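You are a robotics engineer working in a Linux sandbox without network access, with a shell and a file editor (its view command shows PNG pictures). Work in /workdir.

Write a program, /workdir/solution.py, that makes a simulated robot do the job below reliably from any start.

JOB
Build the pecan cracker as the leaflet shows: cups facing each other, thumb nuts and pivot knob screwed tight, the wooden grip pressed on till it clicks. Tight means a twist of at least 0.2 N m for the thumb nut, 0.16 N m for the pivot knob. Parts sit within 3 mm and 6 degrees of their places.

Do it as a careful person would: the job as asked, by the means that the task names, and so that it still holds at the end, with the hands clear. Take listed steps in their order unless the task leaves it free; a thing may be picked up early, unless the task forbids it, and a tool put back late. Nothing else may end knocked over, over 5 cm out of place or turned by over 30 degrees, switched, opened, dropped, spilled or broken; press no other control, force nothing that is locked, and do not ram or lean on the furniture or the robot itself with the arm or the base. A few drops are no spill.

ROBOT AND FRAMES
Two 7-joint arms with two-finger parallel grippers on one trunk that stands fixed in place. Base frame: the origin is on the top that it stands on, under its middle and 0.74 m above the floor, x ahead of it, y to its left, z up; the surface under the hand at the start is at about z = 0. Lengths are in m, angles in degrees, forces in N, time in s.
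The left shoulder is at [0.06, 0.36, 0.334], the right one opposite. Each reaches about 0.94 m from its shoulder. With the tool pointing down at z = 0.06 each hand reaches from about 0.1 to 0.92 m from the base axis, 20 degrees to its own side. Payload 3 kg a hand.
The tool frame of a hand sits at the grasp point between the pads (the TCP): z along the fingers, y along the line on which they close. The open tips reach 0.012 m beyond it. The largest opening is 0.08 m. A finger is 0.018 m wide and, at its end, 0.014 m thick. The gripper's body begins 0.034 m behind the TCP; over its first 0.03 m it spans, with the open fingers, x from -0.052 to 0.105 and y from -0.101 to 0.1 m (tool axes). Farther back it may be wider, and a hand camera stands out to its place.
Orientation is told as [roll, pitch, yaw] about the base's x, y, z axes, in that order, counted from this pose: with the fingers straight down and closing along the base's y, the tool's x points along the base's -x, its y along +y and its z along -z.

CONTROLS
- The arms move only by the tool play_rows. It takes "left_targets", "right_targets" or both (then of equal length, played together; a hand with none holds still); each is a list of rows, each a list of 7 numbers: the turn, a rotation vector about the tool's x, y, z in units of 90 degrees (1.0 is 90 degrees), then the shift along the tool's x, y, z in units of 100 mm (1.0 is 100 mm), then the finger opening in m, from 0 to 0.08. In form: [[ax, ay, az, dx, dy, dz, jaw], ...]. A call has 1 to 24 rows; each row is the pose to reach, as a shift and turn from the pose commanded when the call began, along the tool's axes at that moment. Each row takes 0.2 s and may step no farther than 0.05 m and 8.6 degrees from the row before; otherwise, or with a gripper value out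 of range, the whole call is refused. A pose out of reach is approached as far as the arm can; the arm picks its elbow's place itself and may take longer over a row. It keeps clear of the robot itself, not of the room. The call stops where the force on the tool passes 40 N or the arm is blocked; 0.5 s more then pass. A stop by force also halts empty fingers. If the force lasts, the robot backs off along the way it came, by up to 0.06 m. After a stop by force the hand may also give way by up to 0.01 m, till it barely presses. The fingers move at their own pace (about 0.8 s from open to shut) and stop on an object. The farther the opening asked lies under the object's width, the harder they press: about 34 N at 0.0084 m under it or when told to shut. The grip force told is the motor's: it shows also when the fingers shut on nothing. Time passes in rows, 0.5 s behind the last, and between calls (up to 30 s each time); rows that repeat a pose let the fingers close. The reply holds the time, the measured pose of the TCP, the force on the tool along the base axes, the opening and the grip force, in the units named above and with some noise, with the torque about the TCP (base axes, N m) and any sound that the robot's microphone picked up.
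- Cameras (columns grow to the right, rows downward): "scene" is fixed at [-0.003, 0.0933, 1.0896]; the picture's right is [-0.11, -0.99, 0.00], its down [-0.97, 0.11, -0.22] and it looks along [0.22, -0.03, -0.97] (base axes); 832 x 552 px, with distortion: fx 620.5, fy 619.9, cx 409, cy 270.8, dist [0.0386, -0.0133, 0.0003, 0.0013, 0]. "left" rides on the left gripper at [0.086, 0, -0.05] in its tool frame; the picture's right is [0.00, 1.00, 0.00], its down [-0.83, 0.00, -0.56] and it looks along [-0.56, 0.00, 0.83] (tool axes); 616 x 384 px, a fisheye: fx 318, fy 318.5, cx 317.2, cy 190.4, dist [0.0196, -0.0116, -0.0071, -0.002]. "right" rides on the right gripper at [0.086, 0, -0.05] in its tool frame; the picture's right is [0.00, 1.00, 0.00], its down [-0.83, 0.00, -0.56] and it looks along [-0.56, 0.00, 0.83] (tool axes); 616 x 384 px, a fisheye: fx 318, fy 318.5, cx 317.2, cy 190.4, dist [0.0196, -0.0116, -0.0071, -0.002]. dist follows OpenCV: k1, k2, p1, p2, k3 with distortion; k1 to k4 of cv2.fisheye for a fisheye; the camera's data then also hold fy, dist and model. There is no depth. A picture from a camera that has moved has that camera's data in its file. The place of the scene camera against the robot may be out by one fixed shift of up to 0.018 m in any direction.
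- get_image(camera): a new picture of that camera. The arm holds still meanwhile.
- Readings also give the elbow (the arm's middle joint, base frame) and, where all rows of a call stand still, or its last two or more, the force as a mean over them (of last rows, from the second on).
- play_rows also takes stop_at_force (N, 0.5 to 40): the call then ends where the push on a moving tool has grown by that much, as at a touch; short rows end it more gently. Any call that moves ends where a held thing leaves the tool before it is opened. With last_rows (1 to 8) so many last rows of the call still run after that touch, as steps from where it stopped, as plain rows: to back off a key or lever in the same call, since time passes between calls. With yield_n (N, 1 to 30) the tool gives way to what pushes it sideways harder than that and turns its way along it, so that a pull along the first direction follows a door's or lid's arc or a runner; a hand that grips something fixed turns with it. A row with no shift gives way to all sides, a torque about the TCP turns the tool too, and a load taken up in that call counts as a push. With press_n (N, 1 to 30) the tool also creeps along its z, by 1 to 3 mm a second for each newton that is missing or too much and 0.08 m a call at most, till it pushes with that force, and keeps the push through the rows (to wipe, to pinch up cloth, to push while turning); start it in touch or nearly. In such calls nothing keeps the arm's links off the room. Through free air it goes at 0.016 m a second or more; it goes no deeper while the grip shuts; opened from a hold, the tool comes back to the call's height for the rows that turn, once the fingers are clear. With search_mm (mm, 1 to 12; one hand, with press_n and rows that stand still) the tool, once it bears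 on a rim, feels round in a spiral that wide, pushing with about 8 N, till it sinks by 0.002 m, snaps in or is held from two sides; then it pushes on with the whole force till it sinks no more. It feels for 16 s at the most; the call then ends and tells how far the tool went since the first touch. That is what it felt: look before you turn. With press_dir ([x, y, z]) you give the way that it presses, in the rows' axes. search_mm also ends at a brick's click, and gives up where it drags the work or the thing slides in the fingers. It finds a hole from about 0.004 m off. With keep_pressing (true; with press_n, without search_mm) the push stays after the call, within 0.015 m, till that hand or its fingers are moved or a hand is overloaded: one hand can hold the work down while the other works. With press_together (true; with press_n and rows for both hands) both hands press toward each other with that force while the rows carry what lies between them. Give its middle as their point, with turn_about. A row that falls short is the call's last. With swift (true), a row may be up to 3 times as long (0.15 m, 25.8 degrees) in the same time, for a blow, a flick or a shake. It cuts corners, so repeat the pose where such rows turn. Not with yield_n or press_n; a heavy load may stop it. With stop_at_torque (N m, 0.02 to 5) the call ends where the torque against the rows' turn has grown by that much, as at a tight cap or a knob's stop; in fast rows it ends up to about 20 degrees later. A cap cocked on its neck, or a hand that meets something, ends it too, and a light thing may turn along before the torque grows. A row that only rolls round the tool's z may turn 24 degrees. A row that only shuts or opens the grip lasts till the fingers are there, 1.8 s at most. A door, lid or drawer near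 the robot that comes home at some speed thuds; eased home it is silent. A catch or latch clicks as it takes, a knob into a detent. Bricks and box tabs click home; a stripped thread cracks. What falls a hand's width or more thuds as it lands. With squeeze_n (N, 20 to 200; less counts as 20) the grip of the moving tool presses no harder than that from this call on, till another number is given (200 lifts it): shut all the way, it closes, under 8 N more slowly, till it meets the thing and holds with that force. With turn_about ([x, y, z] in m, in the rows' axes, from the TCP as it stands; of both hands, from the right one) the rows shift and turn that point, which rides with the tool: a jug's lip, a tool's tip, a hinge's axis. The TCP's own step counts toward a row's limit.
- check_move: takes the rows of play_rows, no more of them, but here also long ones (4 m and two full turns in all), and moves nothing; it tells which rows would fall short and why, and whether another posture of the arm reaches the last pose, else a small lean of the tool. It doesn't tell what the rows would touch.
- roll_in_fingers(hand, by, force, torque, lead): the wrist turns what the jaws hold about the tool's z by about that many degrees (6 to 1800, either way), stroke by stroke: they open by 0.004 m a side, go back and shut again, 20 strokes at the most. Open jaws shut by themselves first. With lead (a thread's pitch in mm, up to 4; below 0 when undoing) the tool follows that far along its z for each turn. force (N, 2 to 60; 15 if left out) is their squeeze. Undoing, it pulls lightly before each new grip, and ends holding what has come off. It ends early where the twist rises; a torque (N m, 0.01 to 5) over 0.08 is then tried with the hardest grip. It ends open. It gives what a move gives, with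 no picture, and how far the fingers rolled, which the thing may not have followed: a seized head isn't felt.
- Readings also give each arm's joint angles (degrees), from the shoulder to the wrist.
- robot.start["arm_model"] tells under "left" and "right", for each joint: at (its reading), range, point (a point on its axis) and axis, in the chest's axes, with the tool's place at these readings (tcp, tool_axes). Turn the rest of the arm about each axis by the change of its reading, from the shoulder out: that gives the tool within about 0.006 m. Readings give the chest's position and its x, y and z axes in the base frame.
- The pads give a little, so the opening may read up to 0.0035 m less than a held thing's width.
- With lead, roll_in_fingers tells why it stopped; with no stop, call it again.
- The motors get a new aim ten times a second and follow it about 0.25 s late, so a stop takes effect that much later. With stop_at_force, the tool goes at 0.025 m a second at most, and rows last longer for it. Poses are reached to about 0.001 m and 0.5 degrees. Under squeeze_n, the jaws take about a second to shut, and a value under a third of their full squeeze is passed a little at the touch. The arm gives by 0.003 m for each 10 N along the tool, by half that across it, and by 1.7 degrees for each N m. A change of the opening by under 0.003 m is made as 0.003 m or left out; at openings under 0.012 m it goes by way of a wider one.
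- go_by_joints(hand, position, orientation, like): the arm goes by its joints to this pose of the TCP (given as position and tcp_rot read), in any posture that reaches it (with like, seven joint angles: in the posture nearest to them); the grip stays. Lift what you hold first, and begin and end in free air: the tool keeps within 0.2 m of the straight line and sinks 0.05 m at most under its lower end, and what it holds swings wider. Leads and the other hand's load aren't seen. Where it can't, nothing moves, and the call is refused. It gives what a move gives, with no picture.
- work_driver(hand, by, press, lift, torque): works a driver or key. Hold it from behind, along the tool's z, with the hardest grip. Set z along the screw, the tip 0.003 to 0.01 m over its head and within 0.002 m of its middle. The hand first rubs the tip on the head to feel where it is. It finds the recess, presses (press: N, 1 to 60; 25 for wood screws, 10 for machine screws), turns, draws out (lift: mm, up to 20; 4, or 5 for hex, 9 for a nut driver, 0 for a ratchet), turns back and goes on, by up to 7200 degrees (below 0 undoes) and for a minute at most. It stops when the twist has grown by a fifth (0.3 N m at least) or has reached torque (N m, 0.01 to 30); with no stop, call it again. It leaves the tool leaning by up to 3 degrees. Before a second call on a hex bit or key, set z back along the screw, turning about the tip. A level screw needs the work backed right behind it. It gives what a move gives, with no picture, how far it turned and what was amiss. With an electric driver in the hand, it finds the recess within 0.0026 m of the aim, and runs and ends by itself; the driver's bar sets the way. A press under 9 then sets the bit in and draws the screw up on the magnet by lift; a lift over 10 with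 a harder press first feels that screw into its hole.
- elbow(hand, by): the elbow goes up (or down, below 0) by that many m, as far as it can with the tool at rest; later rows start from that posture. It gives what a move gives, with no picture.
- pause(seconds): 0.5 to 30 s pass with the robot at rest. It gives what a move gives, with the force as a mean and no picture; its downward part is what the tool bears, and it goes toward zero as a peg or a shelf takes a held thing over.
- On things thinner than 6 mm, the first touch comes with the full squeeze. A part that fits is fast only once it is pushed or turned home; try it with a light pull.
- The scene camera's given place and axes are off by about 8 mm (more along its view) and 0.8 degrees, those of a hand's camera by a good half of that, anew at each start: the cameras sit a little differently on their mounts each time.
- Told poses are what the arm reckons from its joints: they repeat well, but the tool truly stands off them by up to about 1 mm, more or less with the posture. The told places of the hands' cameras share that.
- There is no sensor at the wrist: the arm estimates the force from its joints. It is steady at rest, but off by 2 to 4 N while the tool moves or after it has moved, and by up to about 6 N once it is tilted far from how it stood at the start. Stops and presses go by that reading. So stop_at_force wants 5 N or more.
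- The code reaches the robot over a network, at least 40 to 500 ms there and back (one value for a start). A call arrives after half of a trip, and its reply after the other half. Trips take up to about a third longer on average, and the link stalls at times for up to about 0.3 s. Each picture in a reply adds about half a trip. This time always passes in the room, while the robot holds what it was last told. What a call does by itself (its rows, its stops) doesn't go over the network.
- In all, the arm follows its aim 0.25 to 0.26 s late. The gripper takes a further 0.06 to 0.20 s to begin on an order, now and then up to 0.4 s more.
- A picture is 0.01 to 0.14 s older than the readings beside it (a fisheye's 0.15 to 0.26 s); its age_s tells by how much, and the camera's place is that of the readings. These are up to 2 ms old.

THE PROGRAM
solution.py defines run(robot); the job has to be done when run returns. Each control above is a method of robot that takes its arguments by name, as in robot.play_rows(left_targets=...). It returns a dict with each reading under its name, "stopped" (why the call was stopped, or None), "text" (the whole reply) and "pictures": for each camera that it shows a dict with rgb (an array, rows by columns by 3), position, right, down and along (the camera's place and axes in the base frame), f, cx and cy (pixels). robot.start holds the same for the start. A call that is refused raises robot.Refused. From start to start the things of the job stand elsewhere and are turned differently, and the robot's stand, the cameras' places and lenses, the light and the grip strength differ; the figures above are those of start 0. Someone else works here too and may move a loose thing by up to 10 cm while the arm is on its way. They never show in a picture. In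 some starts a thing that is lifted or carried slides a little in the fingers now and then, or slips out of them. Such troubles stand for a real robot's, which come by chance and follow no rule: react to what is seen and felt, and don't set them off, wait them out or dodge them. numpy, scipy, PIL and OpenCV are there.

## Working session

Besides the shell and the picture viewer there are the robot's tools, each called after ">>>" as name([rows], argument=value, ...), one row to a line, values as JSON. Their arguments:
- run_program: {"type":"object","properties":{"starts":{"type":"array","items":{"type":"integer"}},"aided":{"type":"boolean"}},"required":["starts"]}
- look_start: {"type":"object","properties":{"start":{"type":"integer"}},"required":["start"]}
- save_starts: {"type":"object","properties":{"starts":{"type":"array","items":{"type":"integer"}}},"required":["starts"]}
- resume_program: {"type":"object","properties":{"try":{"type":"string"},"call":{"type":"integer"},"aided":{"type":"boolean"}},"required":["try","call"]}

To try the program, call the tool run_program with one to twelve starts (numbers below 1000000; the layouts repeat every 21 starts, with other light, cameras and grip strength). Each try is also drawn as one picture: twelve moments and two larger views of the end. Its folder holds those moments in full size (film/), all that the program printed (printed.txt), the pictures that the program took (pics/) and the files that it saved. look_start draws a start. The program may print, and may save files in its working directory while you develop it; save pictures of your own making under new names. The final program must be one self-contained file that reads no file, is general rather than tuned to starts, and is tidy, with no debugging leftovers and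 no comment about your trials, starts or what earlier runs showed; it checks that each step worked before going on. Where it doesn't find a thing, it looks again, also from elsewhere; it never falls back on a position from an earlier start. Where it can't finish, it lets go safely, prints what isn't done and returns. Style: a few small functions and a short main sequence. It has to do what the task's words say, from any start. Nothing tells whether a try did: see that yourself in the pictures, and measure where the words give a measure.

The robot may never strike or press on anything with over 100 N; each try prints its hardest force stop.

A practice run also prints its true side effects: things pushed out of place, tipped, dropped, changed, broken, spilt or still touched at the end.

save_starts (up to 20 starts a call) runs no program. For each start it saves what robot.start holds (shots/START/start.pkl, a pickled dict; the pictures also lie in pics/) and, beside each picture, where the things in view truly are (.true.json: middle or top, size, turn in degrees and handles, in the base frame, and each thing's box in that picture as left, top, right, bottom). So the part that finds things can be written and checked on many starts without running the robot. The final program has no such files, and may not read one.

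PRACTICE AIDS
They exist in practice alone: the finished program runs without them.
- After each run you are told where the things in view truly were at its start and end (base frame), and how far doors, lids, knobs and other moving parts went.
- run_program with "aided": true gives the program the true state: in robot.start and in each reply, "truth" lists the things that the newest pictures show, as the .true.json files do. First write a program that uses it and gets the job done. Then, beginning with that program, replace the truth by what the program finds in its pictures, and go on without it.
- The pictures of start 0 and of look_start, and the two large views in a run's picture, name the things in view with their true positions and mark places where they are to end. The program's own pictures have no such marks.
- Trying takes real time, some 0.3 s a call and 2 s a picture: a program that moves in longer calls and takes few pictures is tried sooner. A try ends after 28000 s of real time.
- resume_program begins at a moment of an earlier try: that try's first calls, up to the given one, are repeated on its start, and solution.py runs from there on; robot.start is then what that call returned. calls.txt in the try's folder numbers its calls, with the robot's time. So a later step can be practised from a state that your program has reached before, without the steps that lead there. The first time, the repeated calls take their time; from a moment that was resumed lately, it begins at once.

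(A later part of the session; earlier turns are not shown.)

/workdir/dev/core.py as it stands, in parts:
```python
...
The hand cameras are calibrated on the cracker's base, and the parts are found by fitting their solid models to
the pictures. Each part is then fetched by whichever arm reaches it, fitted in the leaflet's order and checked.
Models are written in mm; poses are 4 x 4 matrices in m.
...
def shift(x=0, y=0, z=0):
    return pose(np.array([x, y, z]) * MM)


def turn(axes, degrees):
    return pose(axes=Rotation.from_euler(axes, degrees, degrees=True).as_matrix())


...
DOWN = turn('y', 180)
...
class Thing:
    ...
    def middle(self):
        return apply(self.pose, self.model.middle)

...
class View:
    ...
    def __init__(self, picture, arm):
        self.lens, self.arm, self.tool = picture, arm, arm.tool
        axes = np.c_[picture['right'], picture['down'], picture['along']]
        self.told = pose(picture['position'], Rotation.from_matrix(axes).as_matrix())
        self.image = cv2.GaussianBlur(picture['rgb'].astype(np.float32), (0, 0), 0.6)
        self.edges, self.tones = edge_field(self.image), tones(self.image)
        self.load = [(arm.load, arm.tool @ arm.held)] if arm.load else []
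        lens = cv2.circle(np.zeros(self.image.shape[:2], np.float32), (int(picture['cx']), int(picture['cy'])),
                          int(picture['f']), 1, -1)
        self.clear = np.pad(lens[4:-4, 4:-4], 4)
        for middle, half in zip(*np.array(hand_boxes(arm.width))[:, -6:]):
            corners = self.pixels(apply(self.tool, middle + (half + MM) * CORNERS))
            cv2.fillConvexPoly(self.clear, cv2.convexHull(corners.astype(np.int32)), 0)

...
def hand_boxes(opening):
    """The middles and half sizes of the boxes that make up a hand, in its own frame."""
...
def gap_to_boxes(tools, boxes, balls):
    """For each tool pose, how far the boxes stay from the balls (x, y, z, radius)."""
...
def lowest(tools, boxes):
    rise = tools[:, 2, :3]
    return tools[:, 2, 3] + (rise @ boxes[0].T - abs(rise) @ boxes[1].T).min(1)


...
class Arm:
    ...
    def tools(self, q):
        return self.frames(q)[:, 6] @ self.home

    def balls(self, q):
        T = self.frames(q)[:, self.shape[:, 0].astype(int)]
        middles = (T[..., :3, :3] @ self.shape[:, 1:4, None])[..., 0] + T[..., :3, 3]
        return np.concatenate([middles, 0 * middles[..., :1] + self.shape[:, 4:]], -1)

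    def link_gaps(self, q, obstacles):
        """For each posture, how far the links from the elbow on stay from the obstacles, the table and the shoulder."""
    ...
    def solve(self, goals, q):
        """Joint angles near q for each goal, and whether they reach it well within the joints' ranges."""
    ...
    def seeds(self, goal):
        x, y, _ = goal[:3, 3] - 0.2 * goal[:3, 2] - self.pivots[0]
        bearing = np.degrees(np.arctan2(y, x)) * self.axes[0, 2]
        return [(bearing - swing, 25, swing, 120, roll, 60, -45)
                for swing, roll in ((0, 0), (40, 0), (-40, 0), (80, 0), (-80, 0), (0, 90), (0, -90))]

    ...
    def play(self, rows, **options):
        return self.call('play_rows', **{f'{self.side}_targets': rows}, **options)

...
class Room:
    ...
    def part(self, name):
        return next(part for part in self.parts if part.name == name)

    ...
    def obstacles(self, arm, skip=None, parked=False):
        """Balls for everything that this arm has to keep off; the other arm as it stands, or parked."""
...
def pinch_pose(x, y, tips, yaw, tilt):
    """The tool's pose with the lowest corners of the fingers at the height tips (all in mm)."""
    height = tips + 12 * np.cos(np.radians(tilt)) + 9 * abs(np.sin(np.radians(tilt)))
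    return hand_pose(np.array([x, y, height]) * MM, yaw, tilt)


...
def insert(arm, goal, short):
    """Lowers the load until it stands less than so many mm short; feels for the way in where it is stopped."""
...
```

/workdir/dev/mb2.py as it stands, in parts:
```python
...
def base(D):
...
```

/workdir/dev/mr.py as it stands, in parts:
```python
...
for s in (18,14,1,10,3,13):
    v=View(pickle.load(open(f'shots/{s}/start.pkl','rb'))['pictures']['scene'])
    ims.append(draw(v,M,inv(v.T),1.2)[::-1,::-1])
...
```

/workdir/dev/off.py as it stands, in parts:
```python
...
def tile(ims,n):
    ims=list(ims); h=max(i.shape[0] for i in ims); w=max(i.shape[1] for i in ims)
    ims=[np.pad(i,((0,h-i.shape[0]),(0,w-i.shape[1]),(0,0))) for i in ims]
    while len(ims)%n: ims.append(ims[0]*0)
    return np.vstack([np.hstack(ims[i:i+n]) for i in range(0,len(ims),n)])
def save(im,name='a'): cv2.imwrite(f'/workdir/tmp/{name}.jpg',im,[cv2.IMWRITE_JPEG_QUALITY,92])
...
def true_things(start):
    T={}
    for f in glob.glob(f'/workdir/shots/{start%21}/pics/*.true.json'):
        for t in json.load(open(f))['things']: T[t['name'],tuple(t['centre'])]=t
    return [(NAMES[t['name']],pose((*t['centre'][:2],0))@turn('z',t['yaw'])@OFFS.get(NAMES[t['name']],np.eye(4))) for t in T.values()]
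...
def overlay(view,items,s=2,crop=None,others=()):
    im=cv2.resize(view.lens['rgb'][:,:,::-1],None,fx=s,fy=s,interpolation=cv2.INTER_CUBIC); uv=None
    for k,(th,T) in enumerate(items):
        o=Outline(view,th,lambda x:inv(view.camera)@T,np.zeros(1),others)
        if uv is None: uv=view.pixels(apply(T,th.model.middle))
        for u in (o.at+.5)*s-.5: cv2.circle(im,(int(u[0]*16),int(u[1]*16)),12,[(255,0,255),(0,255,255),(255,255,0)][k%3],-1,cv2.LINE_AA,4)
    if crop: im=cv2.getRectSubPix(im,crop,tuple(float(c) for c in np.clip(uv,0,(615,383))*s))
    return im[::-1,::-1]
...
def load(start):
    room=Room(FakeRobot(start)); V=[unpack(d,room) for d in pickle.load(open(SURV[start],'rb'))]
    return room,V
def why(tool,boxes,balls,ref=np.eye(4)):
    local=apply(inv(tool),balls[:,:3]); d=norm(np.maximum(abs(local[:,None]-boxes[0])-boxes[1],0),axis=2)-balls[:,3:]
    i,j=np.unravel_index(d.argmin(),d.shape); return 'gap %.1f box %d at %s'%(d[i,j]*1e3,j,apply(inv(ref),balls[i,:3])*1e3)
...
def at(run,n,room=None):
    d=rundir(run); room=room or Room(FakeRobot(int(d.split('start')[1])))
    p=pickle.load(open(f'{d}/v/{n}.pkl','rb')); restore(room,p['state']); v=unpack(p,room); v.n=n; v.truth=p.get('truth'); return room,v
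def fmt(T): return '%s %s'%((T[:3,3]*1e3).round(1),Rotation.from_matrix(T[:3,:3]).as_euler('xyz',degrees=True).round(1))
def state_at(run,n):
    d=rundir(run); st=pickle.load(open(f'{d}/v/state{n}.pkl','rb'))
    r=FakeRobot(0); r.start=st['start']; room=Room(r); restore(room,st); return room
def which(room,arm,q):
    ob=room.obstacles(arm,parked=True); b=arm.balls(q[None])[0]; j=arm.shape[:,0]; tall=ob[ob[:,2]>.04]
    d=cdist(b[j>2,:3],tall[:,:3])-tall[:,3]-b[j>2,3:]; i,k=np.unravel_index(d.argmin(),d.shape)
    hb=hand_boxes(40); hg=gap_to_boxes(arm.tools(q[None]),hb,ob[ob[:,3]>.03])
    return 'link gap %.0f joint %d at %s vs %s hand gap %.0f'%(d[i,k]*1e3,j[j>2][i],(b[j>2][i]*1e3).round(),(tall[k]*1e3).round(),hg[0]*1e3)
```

```bash
cd /workdir; export OPENBLAS_NUM_THREADS=1; sed -n '1515,1581p' runs/027_start1/log.txt | grep -v "merit" | sed -e 's/stopped in row \([0-9]*\) ([a-z]* hand): the force on the tool changed by as much as was asked.*/TOUCH/' -e 's/play_rows //' -e 's/  */ /g' | cut -c1-150 | grep -v "go_by_joints" | head -60; n=$(grep -n "TROUBLE in measure grip" runs/027_start3/log.txt | head -1 | cut -d: -f1); sed -n "$((n-9)),$((n+8))p" runs/027_start3/log.txt | cut -c1-200
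```

```text
 > 1074 1834s l 1x[-0.6 0.4 -0. ] {'stop_at_force': 8} @ [164.2 10.7 17. ] [0.5, 29.9, -65.2] w45.6 F [0.4, 0.4, 0.0] T -0.06 [68, 25, 4, 140, 2, 46, 
 > 1075 1836s l 1x[ 0. -0. -0.] @ [164.2 10.7 17. ] [0.5, 29.9, -65.6] w26.9 F [1.0, 2.0, 0.7] T -0.03 [68, 25, 4, 140, 1, 46, 5] hardest press of bas
 look 1077 left
 fit grip [1077] (0.3, 0.5, 0.2) -> 0.52 moved [-0. 0.4 -0. ] [-0. 0. 0.4]
 > 1078 1838s l 4x[ 32.4 0.5 -56.3] @ [164.9 11.2 82.1] [0.5, 30.0, -65.6] w26.9 F [-0.8, 0.6, -1.2] T -0.25 [67, 14, 5, 142, 2, 54, 5] hardest press 
# 1078 aim left
 look 1083 left
# 1083 check_hold left
 fit grip [1083] (0.2, 0.2, 0.2) -> 0.36 moved [-0. 0.1 0. ] [-0. -0. 0.]
 fit grip [1083] (3, 0.4, 3) -> 0.64 moved [0.3 0.3 0.7] [-0. 0. 0.]
 fit grip [1083] (3, 0.4, 3) -> 0.66 moved [0.5 0.3 0.7] [-0. 0.7 0.2]
 fit grip [1083] (6, 0.4, 6) -> 0.66 moved [0.6 0.3 0.6] [-0. 0.7 0.2]
 fit base [1083] (1.5, 1.5, 0.7) -> 0.39 moved [-0.9 -0.3 -0.2] [ 0. 0. -0.]
 fit base [1083] (8, 8, 0.7) -> 0.39 moved [-0.9 -0.7 -0.3] [0. 0. 0.]
!! TROUBLE in aim left : the base is not where it was
!! TROUBLE in install grip : the base is not where it was
# 1083 recover grip
# 1083 set_aside left
 spare_ways left 4 [('l', 2.2, 37), ('l', 2.4, 37), ('l', 2.5, 37)] 2.5s
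 > 1084 1853s l 3x[-21.3 -32.9 22. ] @ [456. 214. 136.9] [-24.8, -54.3, -49.6] w26.9 F [-0.3, 1.8, -1.3] T -0.02 [2, 6, 2, 152, 90, 55, -137] hardest 
 > 1085 1854s l 3x[-12. -35.2 21.9] @ [432.3 178.9 143.4] [-39.4, -43.5, -38.2] w26.9 F [1.3, 2.1, -3.7] T -0.05 [4, 4, 5, 153, 85, 54, -118] hardest 
 > 1086 1856s l 3x[ -3.2 -35.9 21.1] @ [404.5 148. 150.6] [-46.1, -30.5, -33.1] w26.9 F [0.9, 1.6, -3.0] T -0.01 [8, 1, 8, 154, 79, 54, -98] hardest p
 > 1087 1857s l 2x[ 4.2 -33.1 20.7] @ [376.8 120.2 156.7] [-48.2, -17.2, -30.0] w26.9 F [2.6, 0.9, -0.8] T -0.1 [11, -1, 11, 155, 75, 53, -79] hardest
 > 1088 1858s l 2x[ 11.8 -30.5 18.9] @ [347.4 97.8 163.1] [-48.0, -4.5, -27.3] w26.9 F [0.7, 2.5, -0.9] T -0.03 [13, -4, 14, 156, 71, 53, -60] hardest
 > 1089 1859s l 2x[ 17.3 -26.6 18.6] @ [317.7 78.2 169.1] [-44.6, 7.6, -23.5] w26.9 F [1.5, 0.9, -1.5] T -0.19 [16, -6, 17, 156, 66, 53, -41] hardest 
 > 1090 1860s l 2x[ 22.4 -22.1 17.4] @ [286.4 60.9 175.7] [-38.9, 17.9, -18.3] w26.9 F [0.0, 0.0, -0.4] T -0.19 [18, -9, 20, 157, 62, 53, -22] hardest
 > 1091 1861s l 2x[ 25.2 -15.7 15.7] @ [256.3 47.7 181.1] [-30.5, 26.0, -10.0] w26.9 F [0.7, 1.2, -1.1] T -0.03 [17, -12, 28, 157, 60, 54, -4] hardest
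 > 1092 1862s l 2x[ 28.2 -10.5 14. ] @ [225.8 36.8 187.2] [-20.3, 30.9, 0.8] w26.9 F [1.0, 0.2, -1.9] T -0.09 [19, -15, 32, 158, 58, 56, 13] hardest p
 > 1093 1863s l 2x[29.5 -4.2 12.4] @ [194.6 27.8 194.1] [-9.0, 31.7, 12.8] w26.9 F [-1.3, 2.2, -2.0] T -0.08 [21, -19, 36, 158, 56, 57, 30] hardest pr
 > 1094 1864s l 2x[28.5 2.2 10.4] @ [166.1 22.3 200.3] [0.7, 30.1, 24.4] w26.9 F [0.0, 0.3, -1.3] T -0.08 [22, -22, 40, 158, 54, 58, 46] hardest press
 look 1097 left
# 1097 check_hold left
 fit grip [1097] (0.2, 0.2, 0.2) -> 0.30 moved [-0. 0. -0.] [ 0. 0. -0.]
 fit grip [1097] (3, 0.4, 3) -> 0.64 moved [ 1.1 -0.8 -1.9] [ 0. 0. -0.1]
 fit grip [1097] (3, 0.4, 3) -> 0.70 moved [ 1.1 -0.7 -2.3] [ 0. 5.8 -0.5]
 fit grip [1097] (6, 0.4, 6) -> 0.71 moved [ 1.5 -0.7 -2.4] [ 0. 6.6 -0.4]
 > 1098 1870s l 9x[-17.8 -0.4 29.9] {'stop_at_force': 8} @ [165.8 22.7 48. ] [0.4, 29.7, 24.7] w26.9 F [1.9, -0.3, -0.8] T -0.17 [68, 13, 0, 155, 70, 
 > 1099 1874s l 17x[-15.3 -1. 28.4] {'stop_at_force': 8} @ [165.8 20.8 15.9] [0.9, 29.5, 24.9] w26.9 F [-1.1, -0.9, 2.6] T -0.15 [67, 20, 1, 151, 75, 
# 1099 let_go left
 > 1100 1876s l 1x[-0. 0. 0.] @ [165.8 20.8 15.8] [0.9, 29.5, 24.9] w37.9 F [-0.6, -0.9, 0.6] T -0.15 [67, 20, 1, 151, 75, 30, 20] hardest press of ba
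 > 1101 1878s l 9x[ 32. 0.9 -56.6] @ [166.1 21.5 80.6] [0.8, 29.4, 24.9] w37.9 F [0.5, 1.1, -2.5] T -0.19 [67, 6, -1, 157, 62, 34, 34] hardest press o
# 1101 find_base 
 look 1104 left
 look 1107 left
 fit base [1104] (6, 6, 5) -> 0.53 moved [-0.8 -0.4 -0.9] [-0. 0. 1.]
 fit base [1104] (6, 6, 5) -> 0.41 moved [-0.8 -0.5 -0.9] [-0. 0. 1.]
 fit leaflet [1104] (6, 6, 5) -> 0.77 moved [-1.6 -3.6 3.1] [-0. -0. 1.1]
 look 1110 left
 look 1113 left
 look 1116 left
 look 1119 left
 fit base [1110, 1113, 1116, 1119] (1.5, 1.5, 0.7) -> 0.56 moved [-0.6 0.8 0.1] [-0. 0. -0.]
# 1119 seek grip
 look 1122 left
 sightings grip [('0.29', [231.0, 279.0, 14.0]), ('0.24', [227.0, 283.0, 14.0]), ('0.02', [456.0, 238.0, 14.0]), ('0.00', [424.0, 254.0, 14.0])] 1.0s
# 869 press_on right
    > 870 1515s r play_rows 6x[4.5 0.  2.6] {'stop_at_force': 10} @ [ 218.1 -116.8   82.6] [-0.6, -59.8, -102.9] w26.5 F [-1.9, 2.5, 2.7] T 0.22 [52, 24, 12, 135, -15, 82, -181] stopped in row 5 (righ
    > 871 1517s r play_rows 8x[6.2 0.  3.6] {'stop_at_force': 16} @ [ 217.8 -116.4   81.6] [-0.5, -59.8, -103.0] w26.5 F [-2.2, 2.3, 2.6] T 0.21 [51, 24, 12, 135, -15, 82, -181] heard: snap | stopped 
# 871 centre right
    > 872 1518s r play_rows 3x[-1.   0.3  1.8] {'stop_at_force': 8} @ [ 217.5 -118.4   81.6] [-0.5, -59.7, -102.8] w26.5 F [-3.0, 3.9, -0.2] T 0.25  
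# 872 let_go right
    > 873 1520s r play_rows 1x[ 0.  0. -0.]  @ [ 217.5 -118.4   81.5] [-0.5, -59.7, -102.8] w34.5 F [-1.7, 2.8, -0.6] T 0.21  
    > 874 1522s r play_rows 6x[-41.4  -0.2 -24.2]  @ [ 217.3 -119.   129.2] [-0.6, -59.7, -102.8] w34.5 F [-2.2, 3.2, -1.9] T 0.15  
# 874 measure grip
!! TROUBLE in measure grip : the base cannot be looked at
!! TROUBLE in install grip : the base cannot be looked at
# 874 recover grip
# 874 measure grip
!! TROUBLE in measure grip : the base cannot be looked at
# 874 seek grip
    > 875 1523s r go_by_joints   @ [ 217.3 -118.7  200.4] [-0.6, -59.6, -102.8] w34.5 F [-1.8, 4.1, -1.6] T 0.24 [50, 7, 15, 136, -11, 96, -186] 
    > 876 1529s r go_by_joints   @ [ 249.9 -139.7  199.4] [0.1, 34.2, 20.2] w34.5 F [-1.1, 1.1, 0.0] T 0.09 [37, -12, 5, 152, 14, 73, 14] 
    look 878 right
```

```bash
cd /workdir; export OPENBLAS_NUM_THREADS=1; grep -l "hardest press" runs/02[4-7]*/log.txt; grep -n "hardest press" runs/027_start1/log.txt | head -1 | cut -c1-400;  grep -o "hardest press.*" runs/02[4-7]*/log.txt | sort | uniq -c | cut -c1-200; n=$(grep -n "hardest press" runs/027_start1/log.txt | head -1 | cut -d: -f1); sed -n "$((n-8)),$((n+2))p" runs/027_start1/log.txt | cut -c1-230
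```

```text
runs/027_start1/log.txt
641:    > 441 765s l go_by_joints   @ [559.1 478.6  84.6] [-0.2, 50.0, -0.3] w25.0 F [2.0, -0.9, 0.0] T -0.23 [-18, 46, 10, 90, -13, 95, -3] the left wrist leant on something, up to 52 N | hardest press of base, trunk or arm so far: 46 N | stopped (left hand): the arm was blocked (hand on something outside); the commanded pose is now the measured one
    736 runs/027_start1/log.txt:hardest press of base, trunk or arm so far: 46 N
      1 runs/027_start1/log.txt:hardest press of base, trunk or arm so far: 46 N | fingers rolled: 0.0 | strokes: 2 | stopped: the twist at the wrist rose to the torque asked for
      2 runs/027_start1/log.txt:hardest press of base, trunk or arm so far: 46 N | fingers rolled: 2.0 | strokes: 2 | stopped: the twist at the wrist rose to the torque asked for
      1 runs/027_start1/log.txt:hardest press of base, trunk or arm so far: 46 N | fingers rolled: 20.0 | strokes: 2 | stopped: the twist at the wrist rose to the torque asked for
      1 runs/027_start1/log.txt:hardest press of base, trunk or arm so far: 46 N | fingers rolled: 45.0 | strokes: 1
      1 runs/027_start1/log.txt:hardest press of base, trunk or arm so far: 46 N | stopped (left hand): the arm was blocked (hand on something outside); the commanded pose is now the measured one
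      1 runs/027_start1/log.txt:hardest press of base, trunk or arm so far: 46 N | stopped in row 10 (left hand): the force on the tool changed by as much as was asked; the commanded pose now lies on 
      1 runs/027_start1/log.txt:hardest press of base, trunk or arm so far: 46 N | stopped in row 12 (right hand): the force on the tool changed by as much as was asked; the commanded pose now lies on
      1 runs/027_start1/log.txt:hardest press of base, trunk or arm so far: 46 N | stopped in row 3 (right hand): the force on the tool changed by as much as was asked; the commanded pose now lies on 
      2 runs/027_start1/log.txt:hardest press of base, trunk or arm so far: 46 N | stopped in row 6 (right hand): the force on the tool changed by as much as was asked; the commanded pose now lies on 
      1 runs/027_start1/log.txt:hardest press of base, trunk or arm so far: 46 N | stopped in row 7 (left hand): the force on the tool changed by as much as was asked; the commanded pose now lies on t
      2 runs/027_start1/log.txt:hardest press of base, trunk or arm so far: 46 N | stopped in row 8 (left hand): the force on the tool changed by as much as was asked; the commanded pose now lies on t
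   merit thumb nut 0.68
    > 436 750s l play_rows 1x[-0.1  0.5 -0.1] {'stop_at_force': 8} @ [188.9 410.   16.1] [0.3, 49.8, 0.5] w43.7 F [1.1, -1.9, 1.4] T -0.29  
    > 437 752s l play_rows 1x[ 0. -0.  0.]  @ [188.9 410.   16. ] [0.3, 49.8, 0.4] w25.0 F [1.2, -1.9, 1.6] T -0.29  
    look 439 left
   fit thumb nut [439] (0.3, 0.5, 0.2) -> 0.64 moved [-0.1 -0.2 -0. ] [ 0. -0. -0.]
    > 440 754s l play_rows 4x[ 49.6   0.2 -42. ]  @ [189.5 409.9  81.4] [0.3, 49.8, 0.4] w25.0 F [0.6, 1.4, 1.8] T -0.19  
# 440 set_aside left
   spare_ways left 6 [('l', 2.8, 35), ('l', 2.9, 35), ('l', 3.0, 35)] 6.0s
    > 441 765s l go_by_joints   @ [559.1 478.6  84.6] [-0.2, 50.0, -0.3] w25.0 F [2.0, -0.9, 0.0] T -0.23 [-18, 46, 10, 90, -13, 95, -3] the left wrist leant on something, up to 52 N | hardest press of base, trunk or arm so far: 4
    > 442 766s l go_by_joints   @ [584.3 482.4  81.9] [0.4, 49.7, 30.7] w25.0 F [-0.2, -0.8, 0.2] T -0.26 [-19, 49, 2, 83, 9, 96, 11] hardest press of base, trunk or arm so far: 46 N
    look 444 left
```

```bash
cd /workdir; export OPENBLAS_NUM_THREADS=1; python3 - <<'E'
import sys; sys.path.insert(0,'/workdir/dev')
from off import *
r,v=at('027_start1',444)
print(fmt(r.leaflet.pose), fmt(r.base.pose))
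a=r.arms[0]
q=np.array([-18,46,10,90,-13,95,-3.]); print(fmt(a.tools(q[None])[0]@DOWN))
for t in v.truth: print(t['name'],t['centre'],t['size'],t['yaw'])
print(which(r,a,q)); ob=r.obstacles(a,parked=True); print(why(a.tools(q[None])[0],hand_boxes(25),ob))
print((a.balls(q[None])[0][-8:]*1e3).round())
sc=cv2.imread('shots/1/pics/000_scene.png') if os.path.exists('shots/1/pics/000_scene.png') else None
print(os.listdir('shots/1/pics'))
im=overlay(v,[(r.leaflet,r.leaflet.pose)],1.4)
save(tile([cv2.imread(glob.glob('shots/1/pics/*scene.png')[0]),im.copy()],2))
E
```

```text
[630.8  82.9   0. ] [ -0.    0.  -79.8] [378.6 132.8   0.4] [ 0.   0.1 94.2]
[558.5 473.9  80.3] [-0.5 50.2 -0.5]
cracker base [0.378, 0.134, 0.038] [0.3, 0.16, 0.076] 94.0
shell pan [0.383, 0.08, 0.033] [0.05, 0.09, 0.011] 94.0
anvil block [0.386, 0.034, 0.043] [0.05, 0.04, 0.032] 95.0
ram bar [0.37, 0.148, 0.048] [0.099, 0.018, 0.034] 94.0
keeper plate [0.378, 0.147, 0.062] [0.03, 0.08, 0.008] -86.0
pivot spacer [0.329, -0.151, 0.01] [0.028, 0.028, 0.02] -49.0
cracker lever [0.37, -0.078, 0.013] [0.032, 0.176, 0.026] -85.0
toggle link [0.327, -0.241, 0.004] [0.075, 0.02, 0.008] -4.0
shell guard [0.241, 0.547, 0.029] [0.041, 0.081, 0.057] 85.0
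thumb nut [0.516, 0.421, 0.007] [0.026, 0.026, 0.014] -136.0
thumb nut [0.36, 0.398, 0.007] [0.026, 0.026, 0.014] 170.0
thumb nut [0.58, 0.481, 0.073] [0.026, 0.026, 0.014] 82.0
pivot knob [0.23, 0.2, 0.008] [0.034, 0.034, 0.015] -40.0
lever grip [0.162, 0.017, 0.014] [0.028, 0.028, 0.039] 115.0
leaflet [0.628, 0.088, 0.133] [0.42, 0.193, 0.265] -80.0
link gap 30 joint 4 at [663. 395. 278.  57.] vs [681. 305. 264.   6.] hand gap 100
gap 61.8 box 6 at [528.73 426.32  13.94]
[[663. 395. 278.  57.]
 [662. 433. 279.  57.]
 [661. 470. 280.  57.]
 [660. 508. 282.  57.]
 [659. 545. 283.  57.]
 [687. 474. 187.  52.]
 [717. 474. 213.  52.]
 [748. 474. 239.  52.]]
['000_scene.png', '000_left.json', '000_left.png', '000_scene.json', '000_scene.true.json', '000_right.true.json', '000_right.png', '000_left.true.json', '000_right.json']
```

View /workdir/tmp/a.jpg

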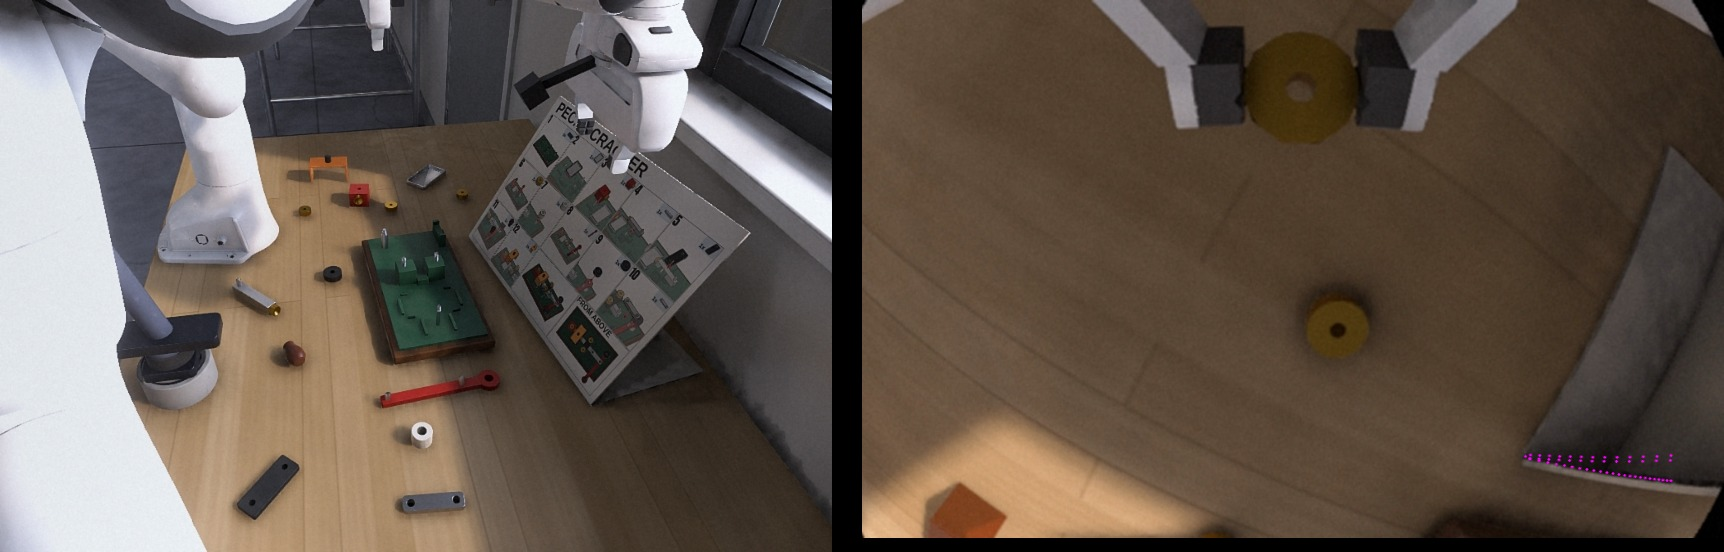

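```bash
cd /workdir; export OPENBLAS_NUM_THREADS=1; python3 - <<'E'
import sys; sys.path.insert(0,'/workdir/dev')
from off import *
ims=[];mx=[]
for s in range(21):
    st=pickle.load(open(f'shots/{s}/start.pkl','rb')); p=st['pictures']['scene']; im=p['rgb'][:,:,::-1].copy()
    R=np.c_[p['right'],p['down'],p['along']]
    def px(P):
        L=(np.array(P)-p['position'])@R; return cv2.projectPoints(L,np.zeros(3),np.zeros(3),np.array([[p['f'],0,p['cx']],[0,p['fy'],p['cy']],[0,0,1]]),np.array(p['dist']))[0][:,0].astype(np.int32)
    for x,c in((.7,(0,255,0)),(.8,(0,0,255))): cv2.polylines(im,[px([(x,y,0) for y in np.linspace(-.65,.65,9)])],False,c,2)
    for y in(-.7,.7): cv2.polylines(im,[px([(x,y,0) for x in np.linspace(0,.8,9)])],False,(255,255,0),2)
    cv2.putText(im,str(s),(5,50),0,1.6,(0,255,255),4); ims.append(cv2.resize(im,(380,252),interpolation=cv2.INTER_AREA))
    T=true_things(s); mx.append((max(t[0,3] for n,t in T if n not in('leaflet',)),max(abs(t[1,3]) for n,t in T),[t[0,3] for n,t in T if n=='leaflet'][0]))
print(np.array(mx).T)
save(tile(ims,5))
E
```

```text
[[0.51 0.52 0.46 0.52 0.43 0.53 0.49 0.58 0.49 0.47 0.46 0.46 0.47 0.58 0.51 0.41 0.56 0.55 0.51 0.48 0.53]
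 [0.39 0.55 0.43 0.35 0.57 0.47 0.42 0.43 0.56 0.42 0.48 0.41 0.39 0.46 0.48 0.37 0.53 0.39 0.49 0.54 0.4 ]
 [0.63 0.63 0.6  0.64 0.61 0.64 0.64 0.58 0.65 0.65 0.65 0.63 0.64 0.63 0.65 0.61 0.63 0.59 0.64 0.63 0.61]]
```

View /workdir/tmp/a.jpg

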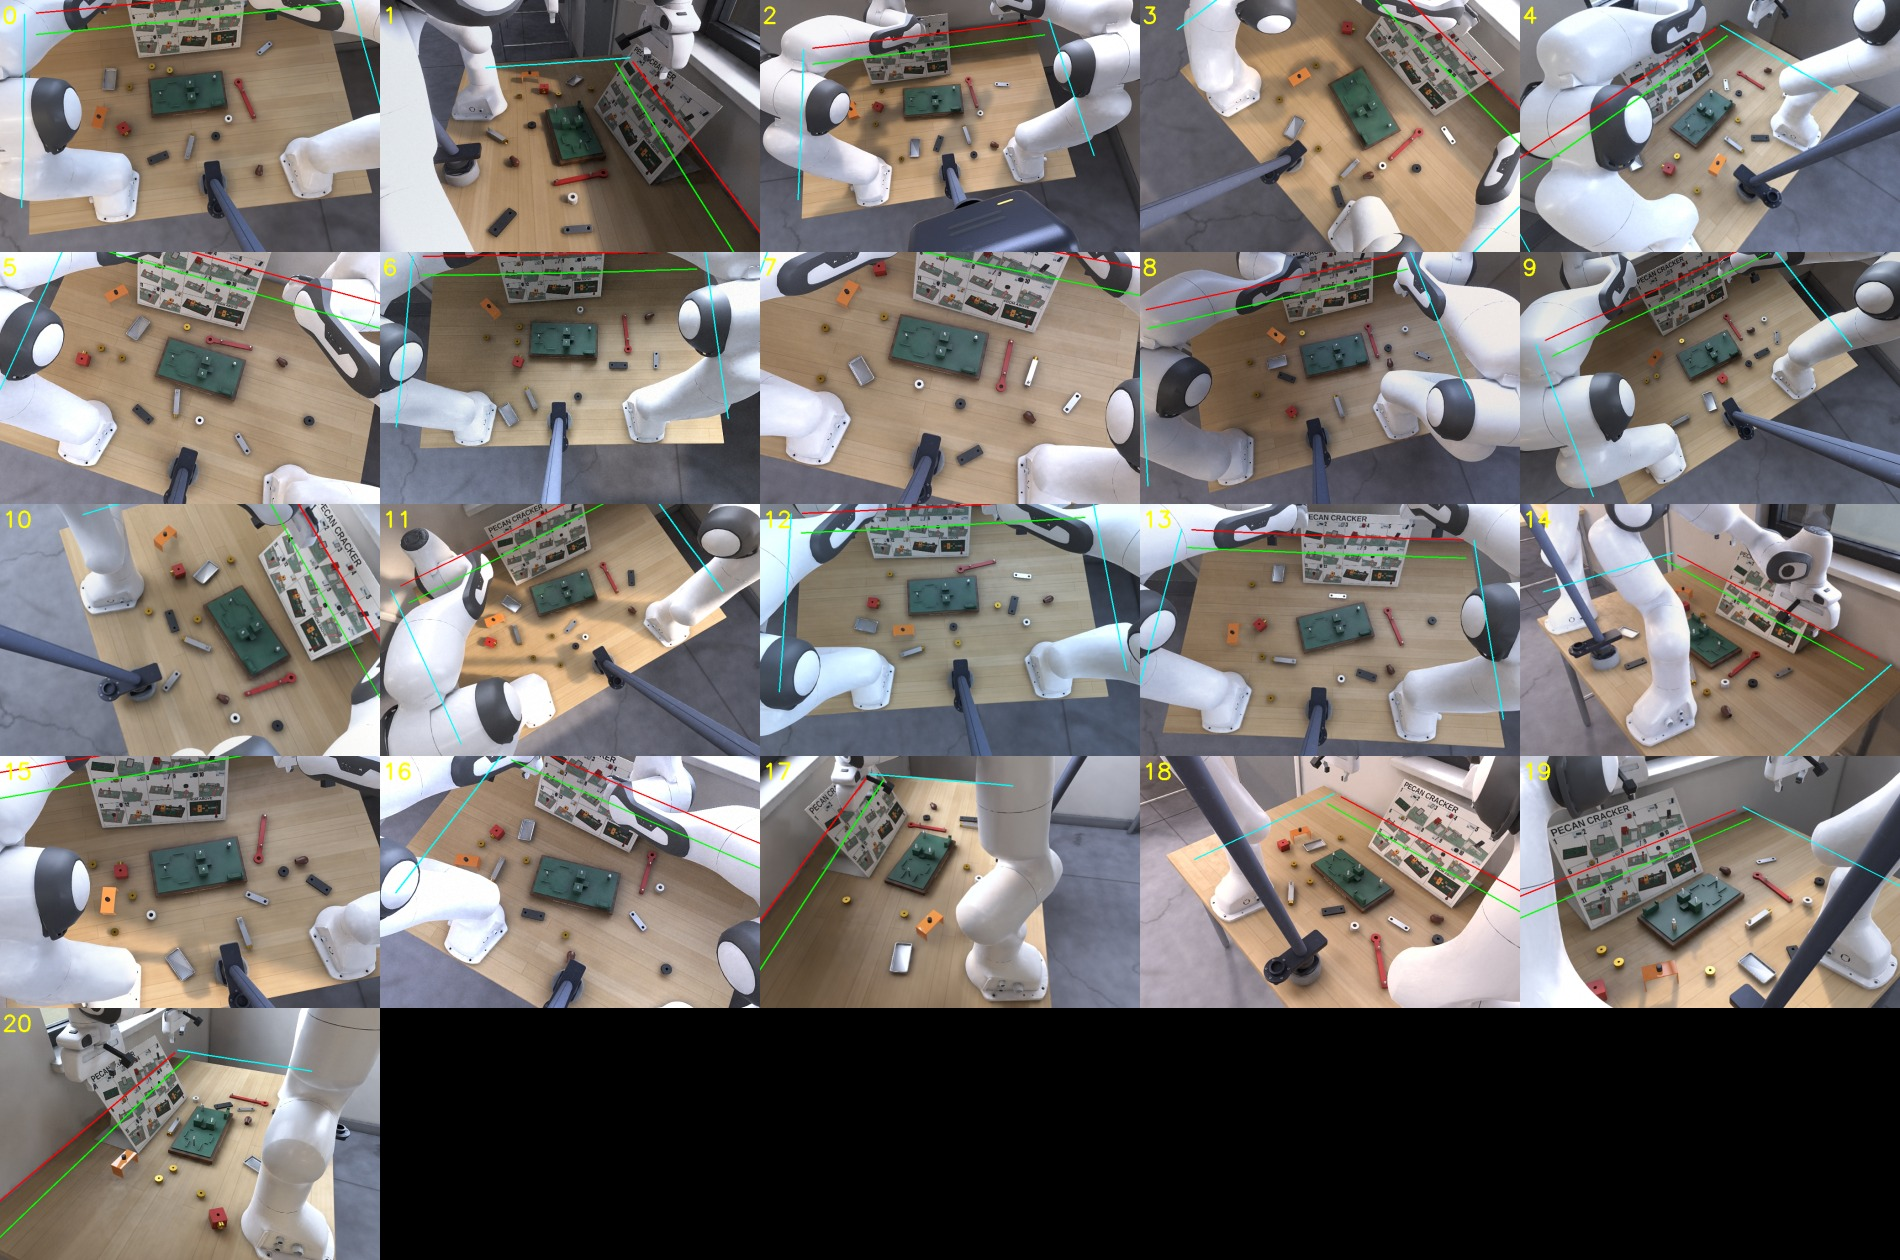

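```bash
cd /workdir; f=runs/027_start14/log.txt; n=$(grep -n "TROUBLE in pick thumb" $f | head -1 | cut -d: -f1); sed -n "$((n-16)),$((n+62))p" $f | grep -v "merit" | sed -e 's/stopped in row \([0-9]*\) ([a-z]* hand): the force on the tool changed by as much as was asked.*/TOUCH/' -e 's/play_rows //' -e 's/  */ /g' | cut -c1-190 | grep -v "go_by_joints"
```

```text
 fit keeper plate [368, 371] (1, 1, 0.5) -> 0.65 moved [-0.6 -0.1 0.4] [-0. 0. 0.1]
 fit keeper plate [368, 371] 3 -> 0.65 moved [-0.7 -0.1 0.5] [-0. 0. 0.1]
 fit keeper plate [368, 371] 3 -> 0.65 moved [-0.7 -0.2 0.5] [-0.5 0.4 0.1]
 fit keeper plate [368, 371] 4 -> 0.65 moved [-0.7 -0.3 -0.1] [-0. 0. 0.1]
 MEASURED keeper plate 0.7 mm 0.3 deg [-0.2 0.6 -0. ] [ 0. 0.2 -179.8] | TRUE [0.1 1. 0.3] yaw 0 tilt 0
# 371 true_up keeper plate
# 371 install thumb nut
 direct_ways thumb nut 0 [] 0.2s
 rough_ways thumb nut 60 [('r', 0.8, 44), ('r', 0.8, 44), ('r', 0.9, 44)] 1.1s
# 371 pick thumb nut
 > 373 607s r 1x[ 0. -0. 0.] @ [315.6 237.4 79.1] [0.1, -0.2, -105.0] w43.7 F [0.7, 0.6, -0.3] T -0.11 
 look 375 right
 fit thumb nut [375] (4, 4, 0.5) -> 0.01 moved [ 0.4 -4.9 0.1] [ 0. -0. -0.]
!! TROUBLE in pick thumb nut : it is not where it was
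!! TROUBLE in install thumb nut : it is not where it was
# 375 recover thumb nut
 > 376 611s r 8x[ -0.1 0.1 -30.9] {'stop_at_force': 12} @ [315.2 237.4 110.1] [0.1, -0.2, -105.1] w43.7 F [-0.5, 0.2, -2.3] T -0.12 
# 376 seek thumb nut
 look 383 left
 sightings thumb nut [('0.79', [310.0, 187.0, 7.0]), ('0.60', [472.0, -5.0, 7.0]), ('0.09', [560.0, -182.0, 7.0]), ('0.00', [336.0, -144.0, 7.0])] 0.2s
# 383 install thumb nut
 direct_ways thumb nut 0 [] 0.2s
 rough_ways thumb nut 60 [('r', 0.7, 44), ('r', 0.7, 44), ('r', 0.7, 44)] 1.3s
# 383 pick thumb nut
 > 387 632s r 1x[ 0. -0. 0.] @ [309.7 186.9 79.3] [-0.1, 0.1, 75.0] w43.7 F [-1.1, 0.0, -0.7] T -0.03 
 look 389 right
 fit thumb nut [389] (4, 4, 0.5) -> 0.86 moved [-0.5 1.4 -0.1] [-0. 0. 0.]
 > 390 635s r 3x[-1.5 0.4 8.5] {'stop_at_force': 8} @ [310.6 188.4 70.2] [-0.1, 0.1, 75.0] w43.7 F [0.1, 0.0, -1.0] T -0.18 
 > 391 639s r 15x[ 0.1 1. 56.4] {'stop_at_force': 8} @ [309.5 188.5 13.7] [0.4, -0.1, 75.0] w43.7 F [0.4, -0.8, -1.2] T 0.01 
 look 393 right
 fit thumb nut [389, 393] (1.5, 1.5, 0.5) -> 0.89 moved [-0.2 -0.1 0.4] [-0. 0. -0.]
 > 394 641s r 1x[ 0.1 -0.1 -0.2] {'stop_at_force': 8} @ [309.5 188.5 13.9] [-0.1, 0.1, 75.0] w43.7 F [-0.7, -1.8, -1.7] T -0.05 
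 > 395 643s r 1x[-0. 0. 0.] @ [309.3 188.4 14.3] [-0.1, 0.1, 75.0] w24.8 F [-1.6, -2.4, -2.2] T -0.03 
 look 397 right
 fit thumb nut [397] (0.3, 0.5, 0.2) -> 0.86 moved [-0.2 0.1 -0.1] [-0. -0. 0.]
 > 398 646s r 4x[ 0.1 -0.1 -65. ] @ [309.2 188.8 79.3] [-0.1, -0.1, 75.0] w24.8 F [-0.2, -0.1, -2.9] T -0.23 
# 398 set_aside right
 spare_ways right 4 [('r', 3.2, 35), ('r', 3.2, 35), ('r', 3.3, 35)] 2.8s
 look 401 right
# 401 check_hold right
 fit thumb nut [401] (0.2, 0.2, 0.2) -> 0.80 moved [0. 0. 0.1] [0. 0. 0.]
 fit thumb nut [401] (3, 0.4, 3) -> 0.80 moved [-0.7 0.1 0.6] [0. 0. 0.]
 fit thumb nut [401] (3, 0.4, 3) -> 0.80 moved [-0.1 0.1 0.2] [0. 0.4 0. ]
 fit thumb nut [401] (6, 0.4, 6) -> 0.80 moved [-0.3 0.1 0.3] [0. 0.3 0. ]
 > 402 654s r 9x[-0.6 0.4 34.8] {'stop_at_force': 8} @ [379.6 219.8 43.4] [-0.1, 0.0, 135.1] w24.8 F [0.7, -1.7, -1.1] T -0.05 
 > 403 658s r 16x[ 0.3 -0.6 31.4] {'stop_at_force': 8} @ [380.4 220.2 13.9] [-0.1, 0.0, 135.1] w24.8 F [-1.6, -1.0, 1.6] T -0.06 
# 403 let_go right
 > 404 659s r 1x[0. 0. 0.] @ [380.2 220.2 13.1] [-0.1, 0.0, 134.6] w35.7 F [-1.0, 0.4, -2.4] T 0.03 
 > 405 662s r 9x[ 0. -0.1 -65. ] @ [380. 220.5 77.1] [-0.1, 0.0, 134.6] w35.7 F [-0.4, 0.3, -0.5] T -0.1 
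 direct_ways thumb nut 44 [('l', 2.8, 44), ('l', 2.8, 44), ('l', 2.8, 44)] 0.3s
 direct_ways thumb nut 44 [('l', 2.8, 44), ('l', 2.8, 44), ('l', 2.8, 44)] 0.3s
# 405 pick thumb nut
 > 409 671s l 1x[-0. -0. 0.] @ [379.9 220.5 79.7] [-0.1, -0.2, -120.1] w43.7 F [1.2, -0.2, 0.2] T 0.05 
 look 411 left
 fit thumb nut [411] (4, 4, 0.5) -> 0.74 moved [ 0.7 -1.5 -0.1] [ 0. -0. -0.]
 > 412 673s l 3x[-1.2 1.7 7.8] {'stop_at_force': 8} @ [381.4 218. 72.3] [0.0, 0.3, -120.1] w43.7 F [1.7, 0.2, 1.3] T -0.1 
 > 413 677s l 15x[-0.2 -0.8 57.4] {'stop_at_force': 8} @ [380.6 218.3 14.7] [0.2, -0.1, -119.8] w43.7 F [1.5, -0.3, -1.3] T -0.04 
 look 415 left
 fit thumb nut [411, 415] (1.5, 1.5, 0.5) -> 0.83 moved [ 0. -0. 0.5] [-0. -0. -0.]
 > 416 679s l 1x[ 0.1 0.3 -0.7] {'stop_at_force': 8} @ [380.5 218.5 14.7] [0.2, -0.1, -119.8] w43.7 F [1.5, -0.3, -1.3] T -0.04 
```

```bash
cd /workdir; f=runs/027_start14/log.txt; n=$(grep -n "did not close" $f | head -1 | cut -d: -f1); sed -n "$((n-22)),$((n+24))p" $f | sed -e 's/stopped in row \([0-9]*\) ([a-z]* hand): the force on the tool changed by as much as was asked.*/TOUCH/' -e 's/play_rows //' -e 's/  */ /g' | cut -c1-220 | grep -v "go_by_joints"
```

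```text
# 497 install thumb nut
 direct_ways thumb nut 0 [] 0.3s
 rough_ways thumb nut 4 [('l', 7.0, 34), ('l', 7.0, 34), ('l', 7.6, 43)] 22.6s
 direct_ways thumb nut 0 [] 0.5s
# 497 pick thumb nut
 > 503 870s l 1x[-0. 0. 0.] @ [ 193.7 -370.1 81.6] [-0.2, 49.9, 29.9] w34.7 F [1.5, 0.0, -1.2] T -0.31 
 look 505 left
 fit thumb nut [505] (4, 4, 0.5) -> 0.77 moved [ 0.4 -0.4 -0.1] [0. 0. 0.]
 merit thumb nut 0.77
 > 506 873s l 3x[-6.2 -1. 5. ] {'stop_at_force': 8} @ [ 194.7 -370.9 73.5] [-0.2, 49.9, 29.9] w34.7 F [-0.9, 0.3, 2.3] T 0.04 
 > 507 876s l 15x[-43.4 0.3 36.9] {'stop_at_force': 8} @ [ 194. -371.2 16.7] [0.5, 50.1, 30.4] w34.7 F [1.4, -0.5, -0.3] T -0.38 
 look 509 left
 fit thumb nut [505, 509] (1.5, 1.5, 0.5) -> 0.82 moved [-0.4 0.4 -0.4] [-0. -0. 0.]
 merit thumb nut 0.83
 > 510 878s l 1x[-0.2 0.7 -0.2] {'stop_at_force': 8} @ [ 193.3 -370.1 16.4] [-0.1, 49.9, 29.9] w34.7 F [-0.3, 0.6, 0.3] T -0.24 
 > 511 879s l 1x[-0.4 -0.7 -0.2] {'stop_at_force': 8} @ [ 194.2 -371.1 16.1] [-0.2, 49.9, 29.9] w34.7 F [-1.5, 0.4, 0.6] T -0.31 
 > 512 880s l 1x[-0. 0. -0.] @ [ 194.1 -371. 16. ] [-0.4, 50.4, 29.7] w0.0 F [-1.2, 2.6, 0.8] T -0.12 
!! TROUBLE in pick thumb nut : the fingers did not close on it
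!! TROUBLE in install thumb nut : the fingers did not close on it
# 512 recover thumb nut
# 512 let_go left
 > 513 882s l 1x[0. 0. 0.] @ [ 194.1 -371. 15.9] [-0.4, 50.4, 29.7] w8.0 F [-1.2, 2.6, 0.8] T -0.12 
 > 514 882s l 1x[ 0. 0. -0.] @ [ 194.1 -371. 15.9] [-0.4, 50.4, 29.7] w8.0 F [-1.1, 2.6, 0.8] T -0.12 
 > 515 888s l 24x[ 72.5 -0.4 -60. ] {'stop_at_force': 12} @ [ 194.5 -371.1 110.6] [-0.4, 50.3, 29.7] w8.0 F [0.6, -0.4, -1.1] T -0.24 
# 515 seek thumb nut
 look 522 right
 sightings thumb nut [('0.71', [144.0, -386.0, 7.0]), ('0.20', [251.0, -390.0, 7.0]), ('0.11', [304.0, -368.0, 7.0]), ('0.00', [368.0, -222.0, 7.0])] 0.3s
# 522 install thumb nut
 direct_ways thumb nut 0 [] 0.2s
 rough_ways thumb nut 0 [] 25.7s
 direct_ways thumb nut 0 [] 0.4s
 blocker thumb nut None
 direct_ways thumb nut 0 [] 0.2s
# 522 pick thumb nut
!! TROUBLE in pick thumb nut : the place is out of reach
!! TROUBLE in install thumb nut : the place is out of reach
# 522 recover thumb nut
```

```bash
cd /workdir; export OPENBLAS_NUM_THREADS=1; cat > dev/t15.py <<'E'
import sys; sys.path.insert(0,'/workdir/dev')
from off import *
room=state_at('027_start14',497); part=room.parts[5]; print(part.fitted,fmt(part.pose),[ (n,(T[:2,3]*1e3).round()) for n,T in true_things(14) if n=='thumb nut'])
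print([a.rest.round() for a in room.arms]); print(room.arms[0].limits)
for arm in room.arms:
  ob=room.obstacles(arm,part,parked=True)
  for yaw in (-30,-15,0,15,30):
    for tilt,tips in ((50,2),(54,6),(57,10)):
      for back in (0,4,8):
        g=pinch_pose(*(part.middle()[:2]*1e3+back*turn('z',yaw)[:2,0]),tips,yaw,tilt)
        gap=gap_to_boxes([g,shift(z=30)@g,shift(z=65)@g],hand_boxes(35),ob).min()*1e3
        if gap<0: continue
        sd=np.array(arm.seeds(g),float); q,ok=arm.solve(np.tile(g,(len(sd),1,1)),sd); q2,ok2=arm.solve(np.tile(shift(z=65)@g,(len(sd),1,1)),q)
        ok&=ok2
        s=''
        if ok.any():
            lg=np.minimum(arm.link_gaps(q[ok],ob),arm.link_gaps(q2[ok],ob)); i=lg.argmax(); s='%.0f '%(lg[i]*1e3)+str(q[ok][i].round())+which(room,arm,q[ok][i] if arm.link_gaps(q[ok][i][None],ob)<=lg[i] else q2[ok][i])
        if s or arm.sign>0: print(arm.side[0],yaw,tilt,back,'gap %.1f low %.1f'%(gap,lowest(g[None],hand_boxes(35))[0]*1e3),ok.sum(),s)
E
python3 dev/t15.py
```

```text
False [ 180.1 -378.5    0. ] [-0. -0. -0.] [('thumb nut', array([472.,  -3.])), ('thumb nut', array([315., 239.])), ('thumb nut', array([ 180., -378.]))]
[array([-21., -31.,   0., 136.,   0.,  75., -21.]), array([-21., -31.,   0., 136.,   0.,  75., -21.])]
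[[-164.  -99. -164.    6. -164.  -33. -209.]
 [ 164.   99.  164.  174.  164.  179.  119.]]
```

```bash
cd /workdir; export OPENBLAS_NUM_THREADS=1; sed -i 's/if gap<0: continue/if gap<0:\n            if arm.sign>0 and back==4: print(yaw,tilt,why(g,hand_boxes(35),ob),why(shift(z=30)@g,hand_boxes(35),ob))\n            continue/' dev/t15.py; python3 dev/t15.py; python3 - <<'E'
import sys; sys.path.insert(0,'/workdir/dev')
from off import *
print([(n,(T[:2,3]*1e3).round().tolist()) for n,T in true_things(14)])
E
```

```text
False [ 180.1 -378.5    0. ] [-0. -0. -0.] [('thumb nut', array([472.,  -3.])), ('thumb nut', array([315., 239.])), ('thumb nut', array([ 180., -378.]))]
[array([-21., -31.,   0., 136.,   0.,  75., -21.]), array([-21., -31.,   0., 136.,   0.,  75., -21.])]
[[-164.  -99. -164.    6. -164.  -33. -209.]
 [ 164.   99.  164.  174.  164.  179.  119.]]
-30 50 gap -5.1 box 6 at [ 132. -410.   18.] gap 3.1 box 3 at [ 116.02 -375.01  160.  ]
-30 54 gap -5.0 box 6 at [ 132. -410.   18.] gap 4.7 box 6 at [ 123.25 -392.65   38.33]
-30 57 gap -4.2 box 6 at [ 132. -410.   18.] gap 5.2 box 6 at [ 121.78 -388.83   58.67]
-15 50 gap -0.3 box 6 at [ 132. -410.   18.] gap 5.4 box 3 at [ 116.02 -375.01  160.  ]
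-15 54 gap -0.3 box 6 at [ 132. -410.   18.] gap 11.4 box 2 at [ 245.35 -401.97   19.94]
-15 57 gap 0.0 box 2 at [ 242.49 -399.7     9.94] gap 11.7 box 2 at [ 250.3  -380.92   19.94]
0 50 gap 0.0 box 2 at [ 238.98 -393.36   19.94] gap 4.8 box 3 at [ 118. -360.  160.]
0 54 gap 0.0 box 2 at [ 238.98 -393.36   19.94] gap 11.4 box 2 at [ 250.3  -380.92   19.94]
0 57 gap 0.0 box 2 at [ 238.98 -393.36   19.94] gap 11.7 box 2 at [ 249.17 -376.39   19.94]
15 50 gap -0.6 box 3 at [ 115.91 -373.52  140.  ] gap 3.9 box 3 at [ 116.02 -375.01  160.  ]
15 54 gap -0.5 box 9 at [ 132. -350.   18.] gap 7.9 box 9 at [ 125.5  -352.89   38.33]
15 57 gap 0.0 box 2 at [ 245.77 -377.73    9.94] gap 7.7 box 9 at [ 124.   -354.11   58.67]
30 50 gap -6.1 box 9 at [ 132. -350.   18.] gap 0.5 box 9 at [ 125.5  -352.89   38.33]
30 54 gap -6.0 box 9 at [ 132. -350.   18.] gap 2.0 box 9 at [ 124.   -354.11   58.67]
30 57 gap -5.1 box 9 at [ 132. -350.   18.] gap 1.2 box 9 at [ 124.   -354.11   58.67]
[('base', [344.0, -150.0]), ('shell pan', [151.0, 104.0]), ('anvil', [445.0, 101.0]), ('ram', [199.0, -270.0]), ('keeper plate', [76.0, -89.0]), ('spacer', [252.0, -390.0]), ('lever', [451.0, -346.0]), ('toggle link', [451.0, -479.0]), ('shell guard', [512.0, 194.0]), ('thumb nut', [472.0, -3.0]), ('thumb nut', [315.0, 239.0]), ('thumb nut', [180.0, -378.0]), ('pivot knob', [327.0, -448.0]), ('grip', [170.0, -485.0]), ('leaflet', [645.0, -220.0])]
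```

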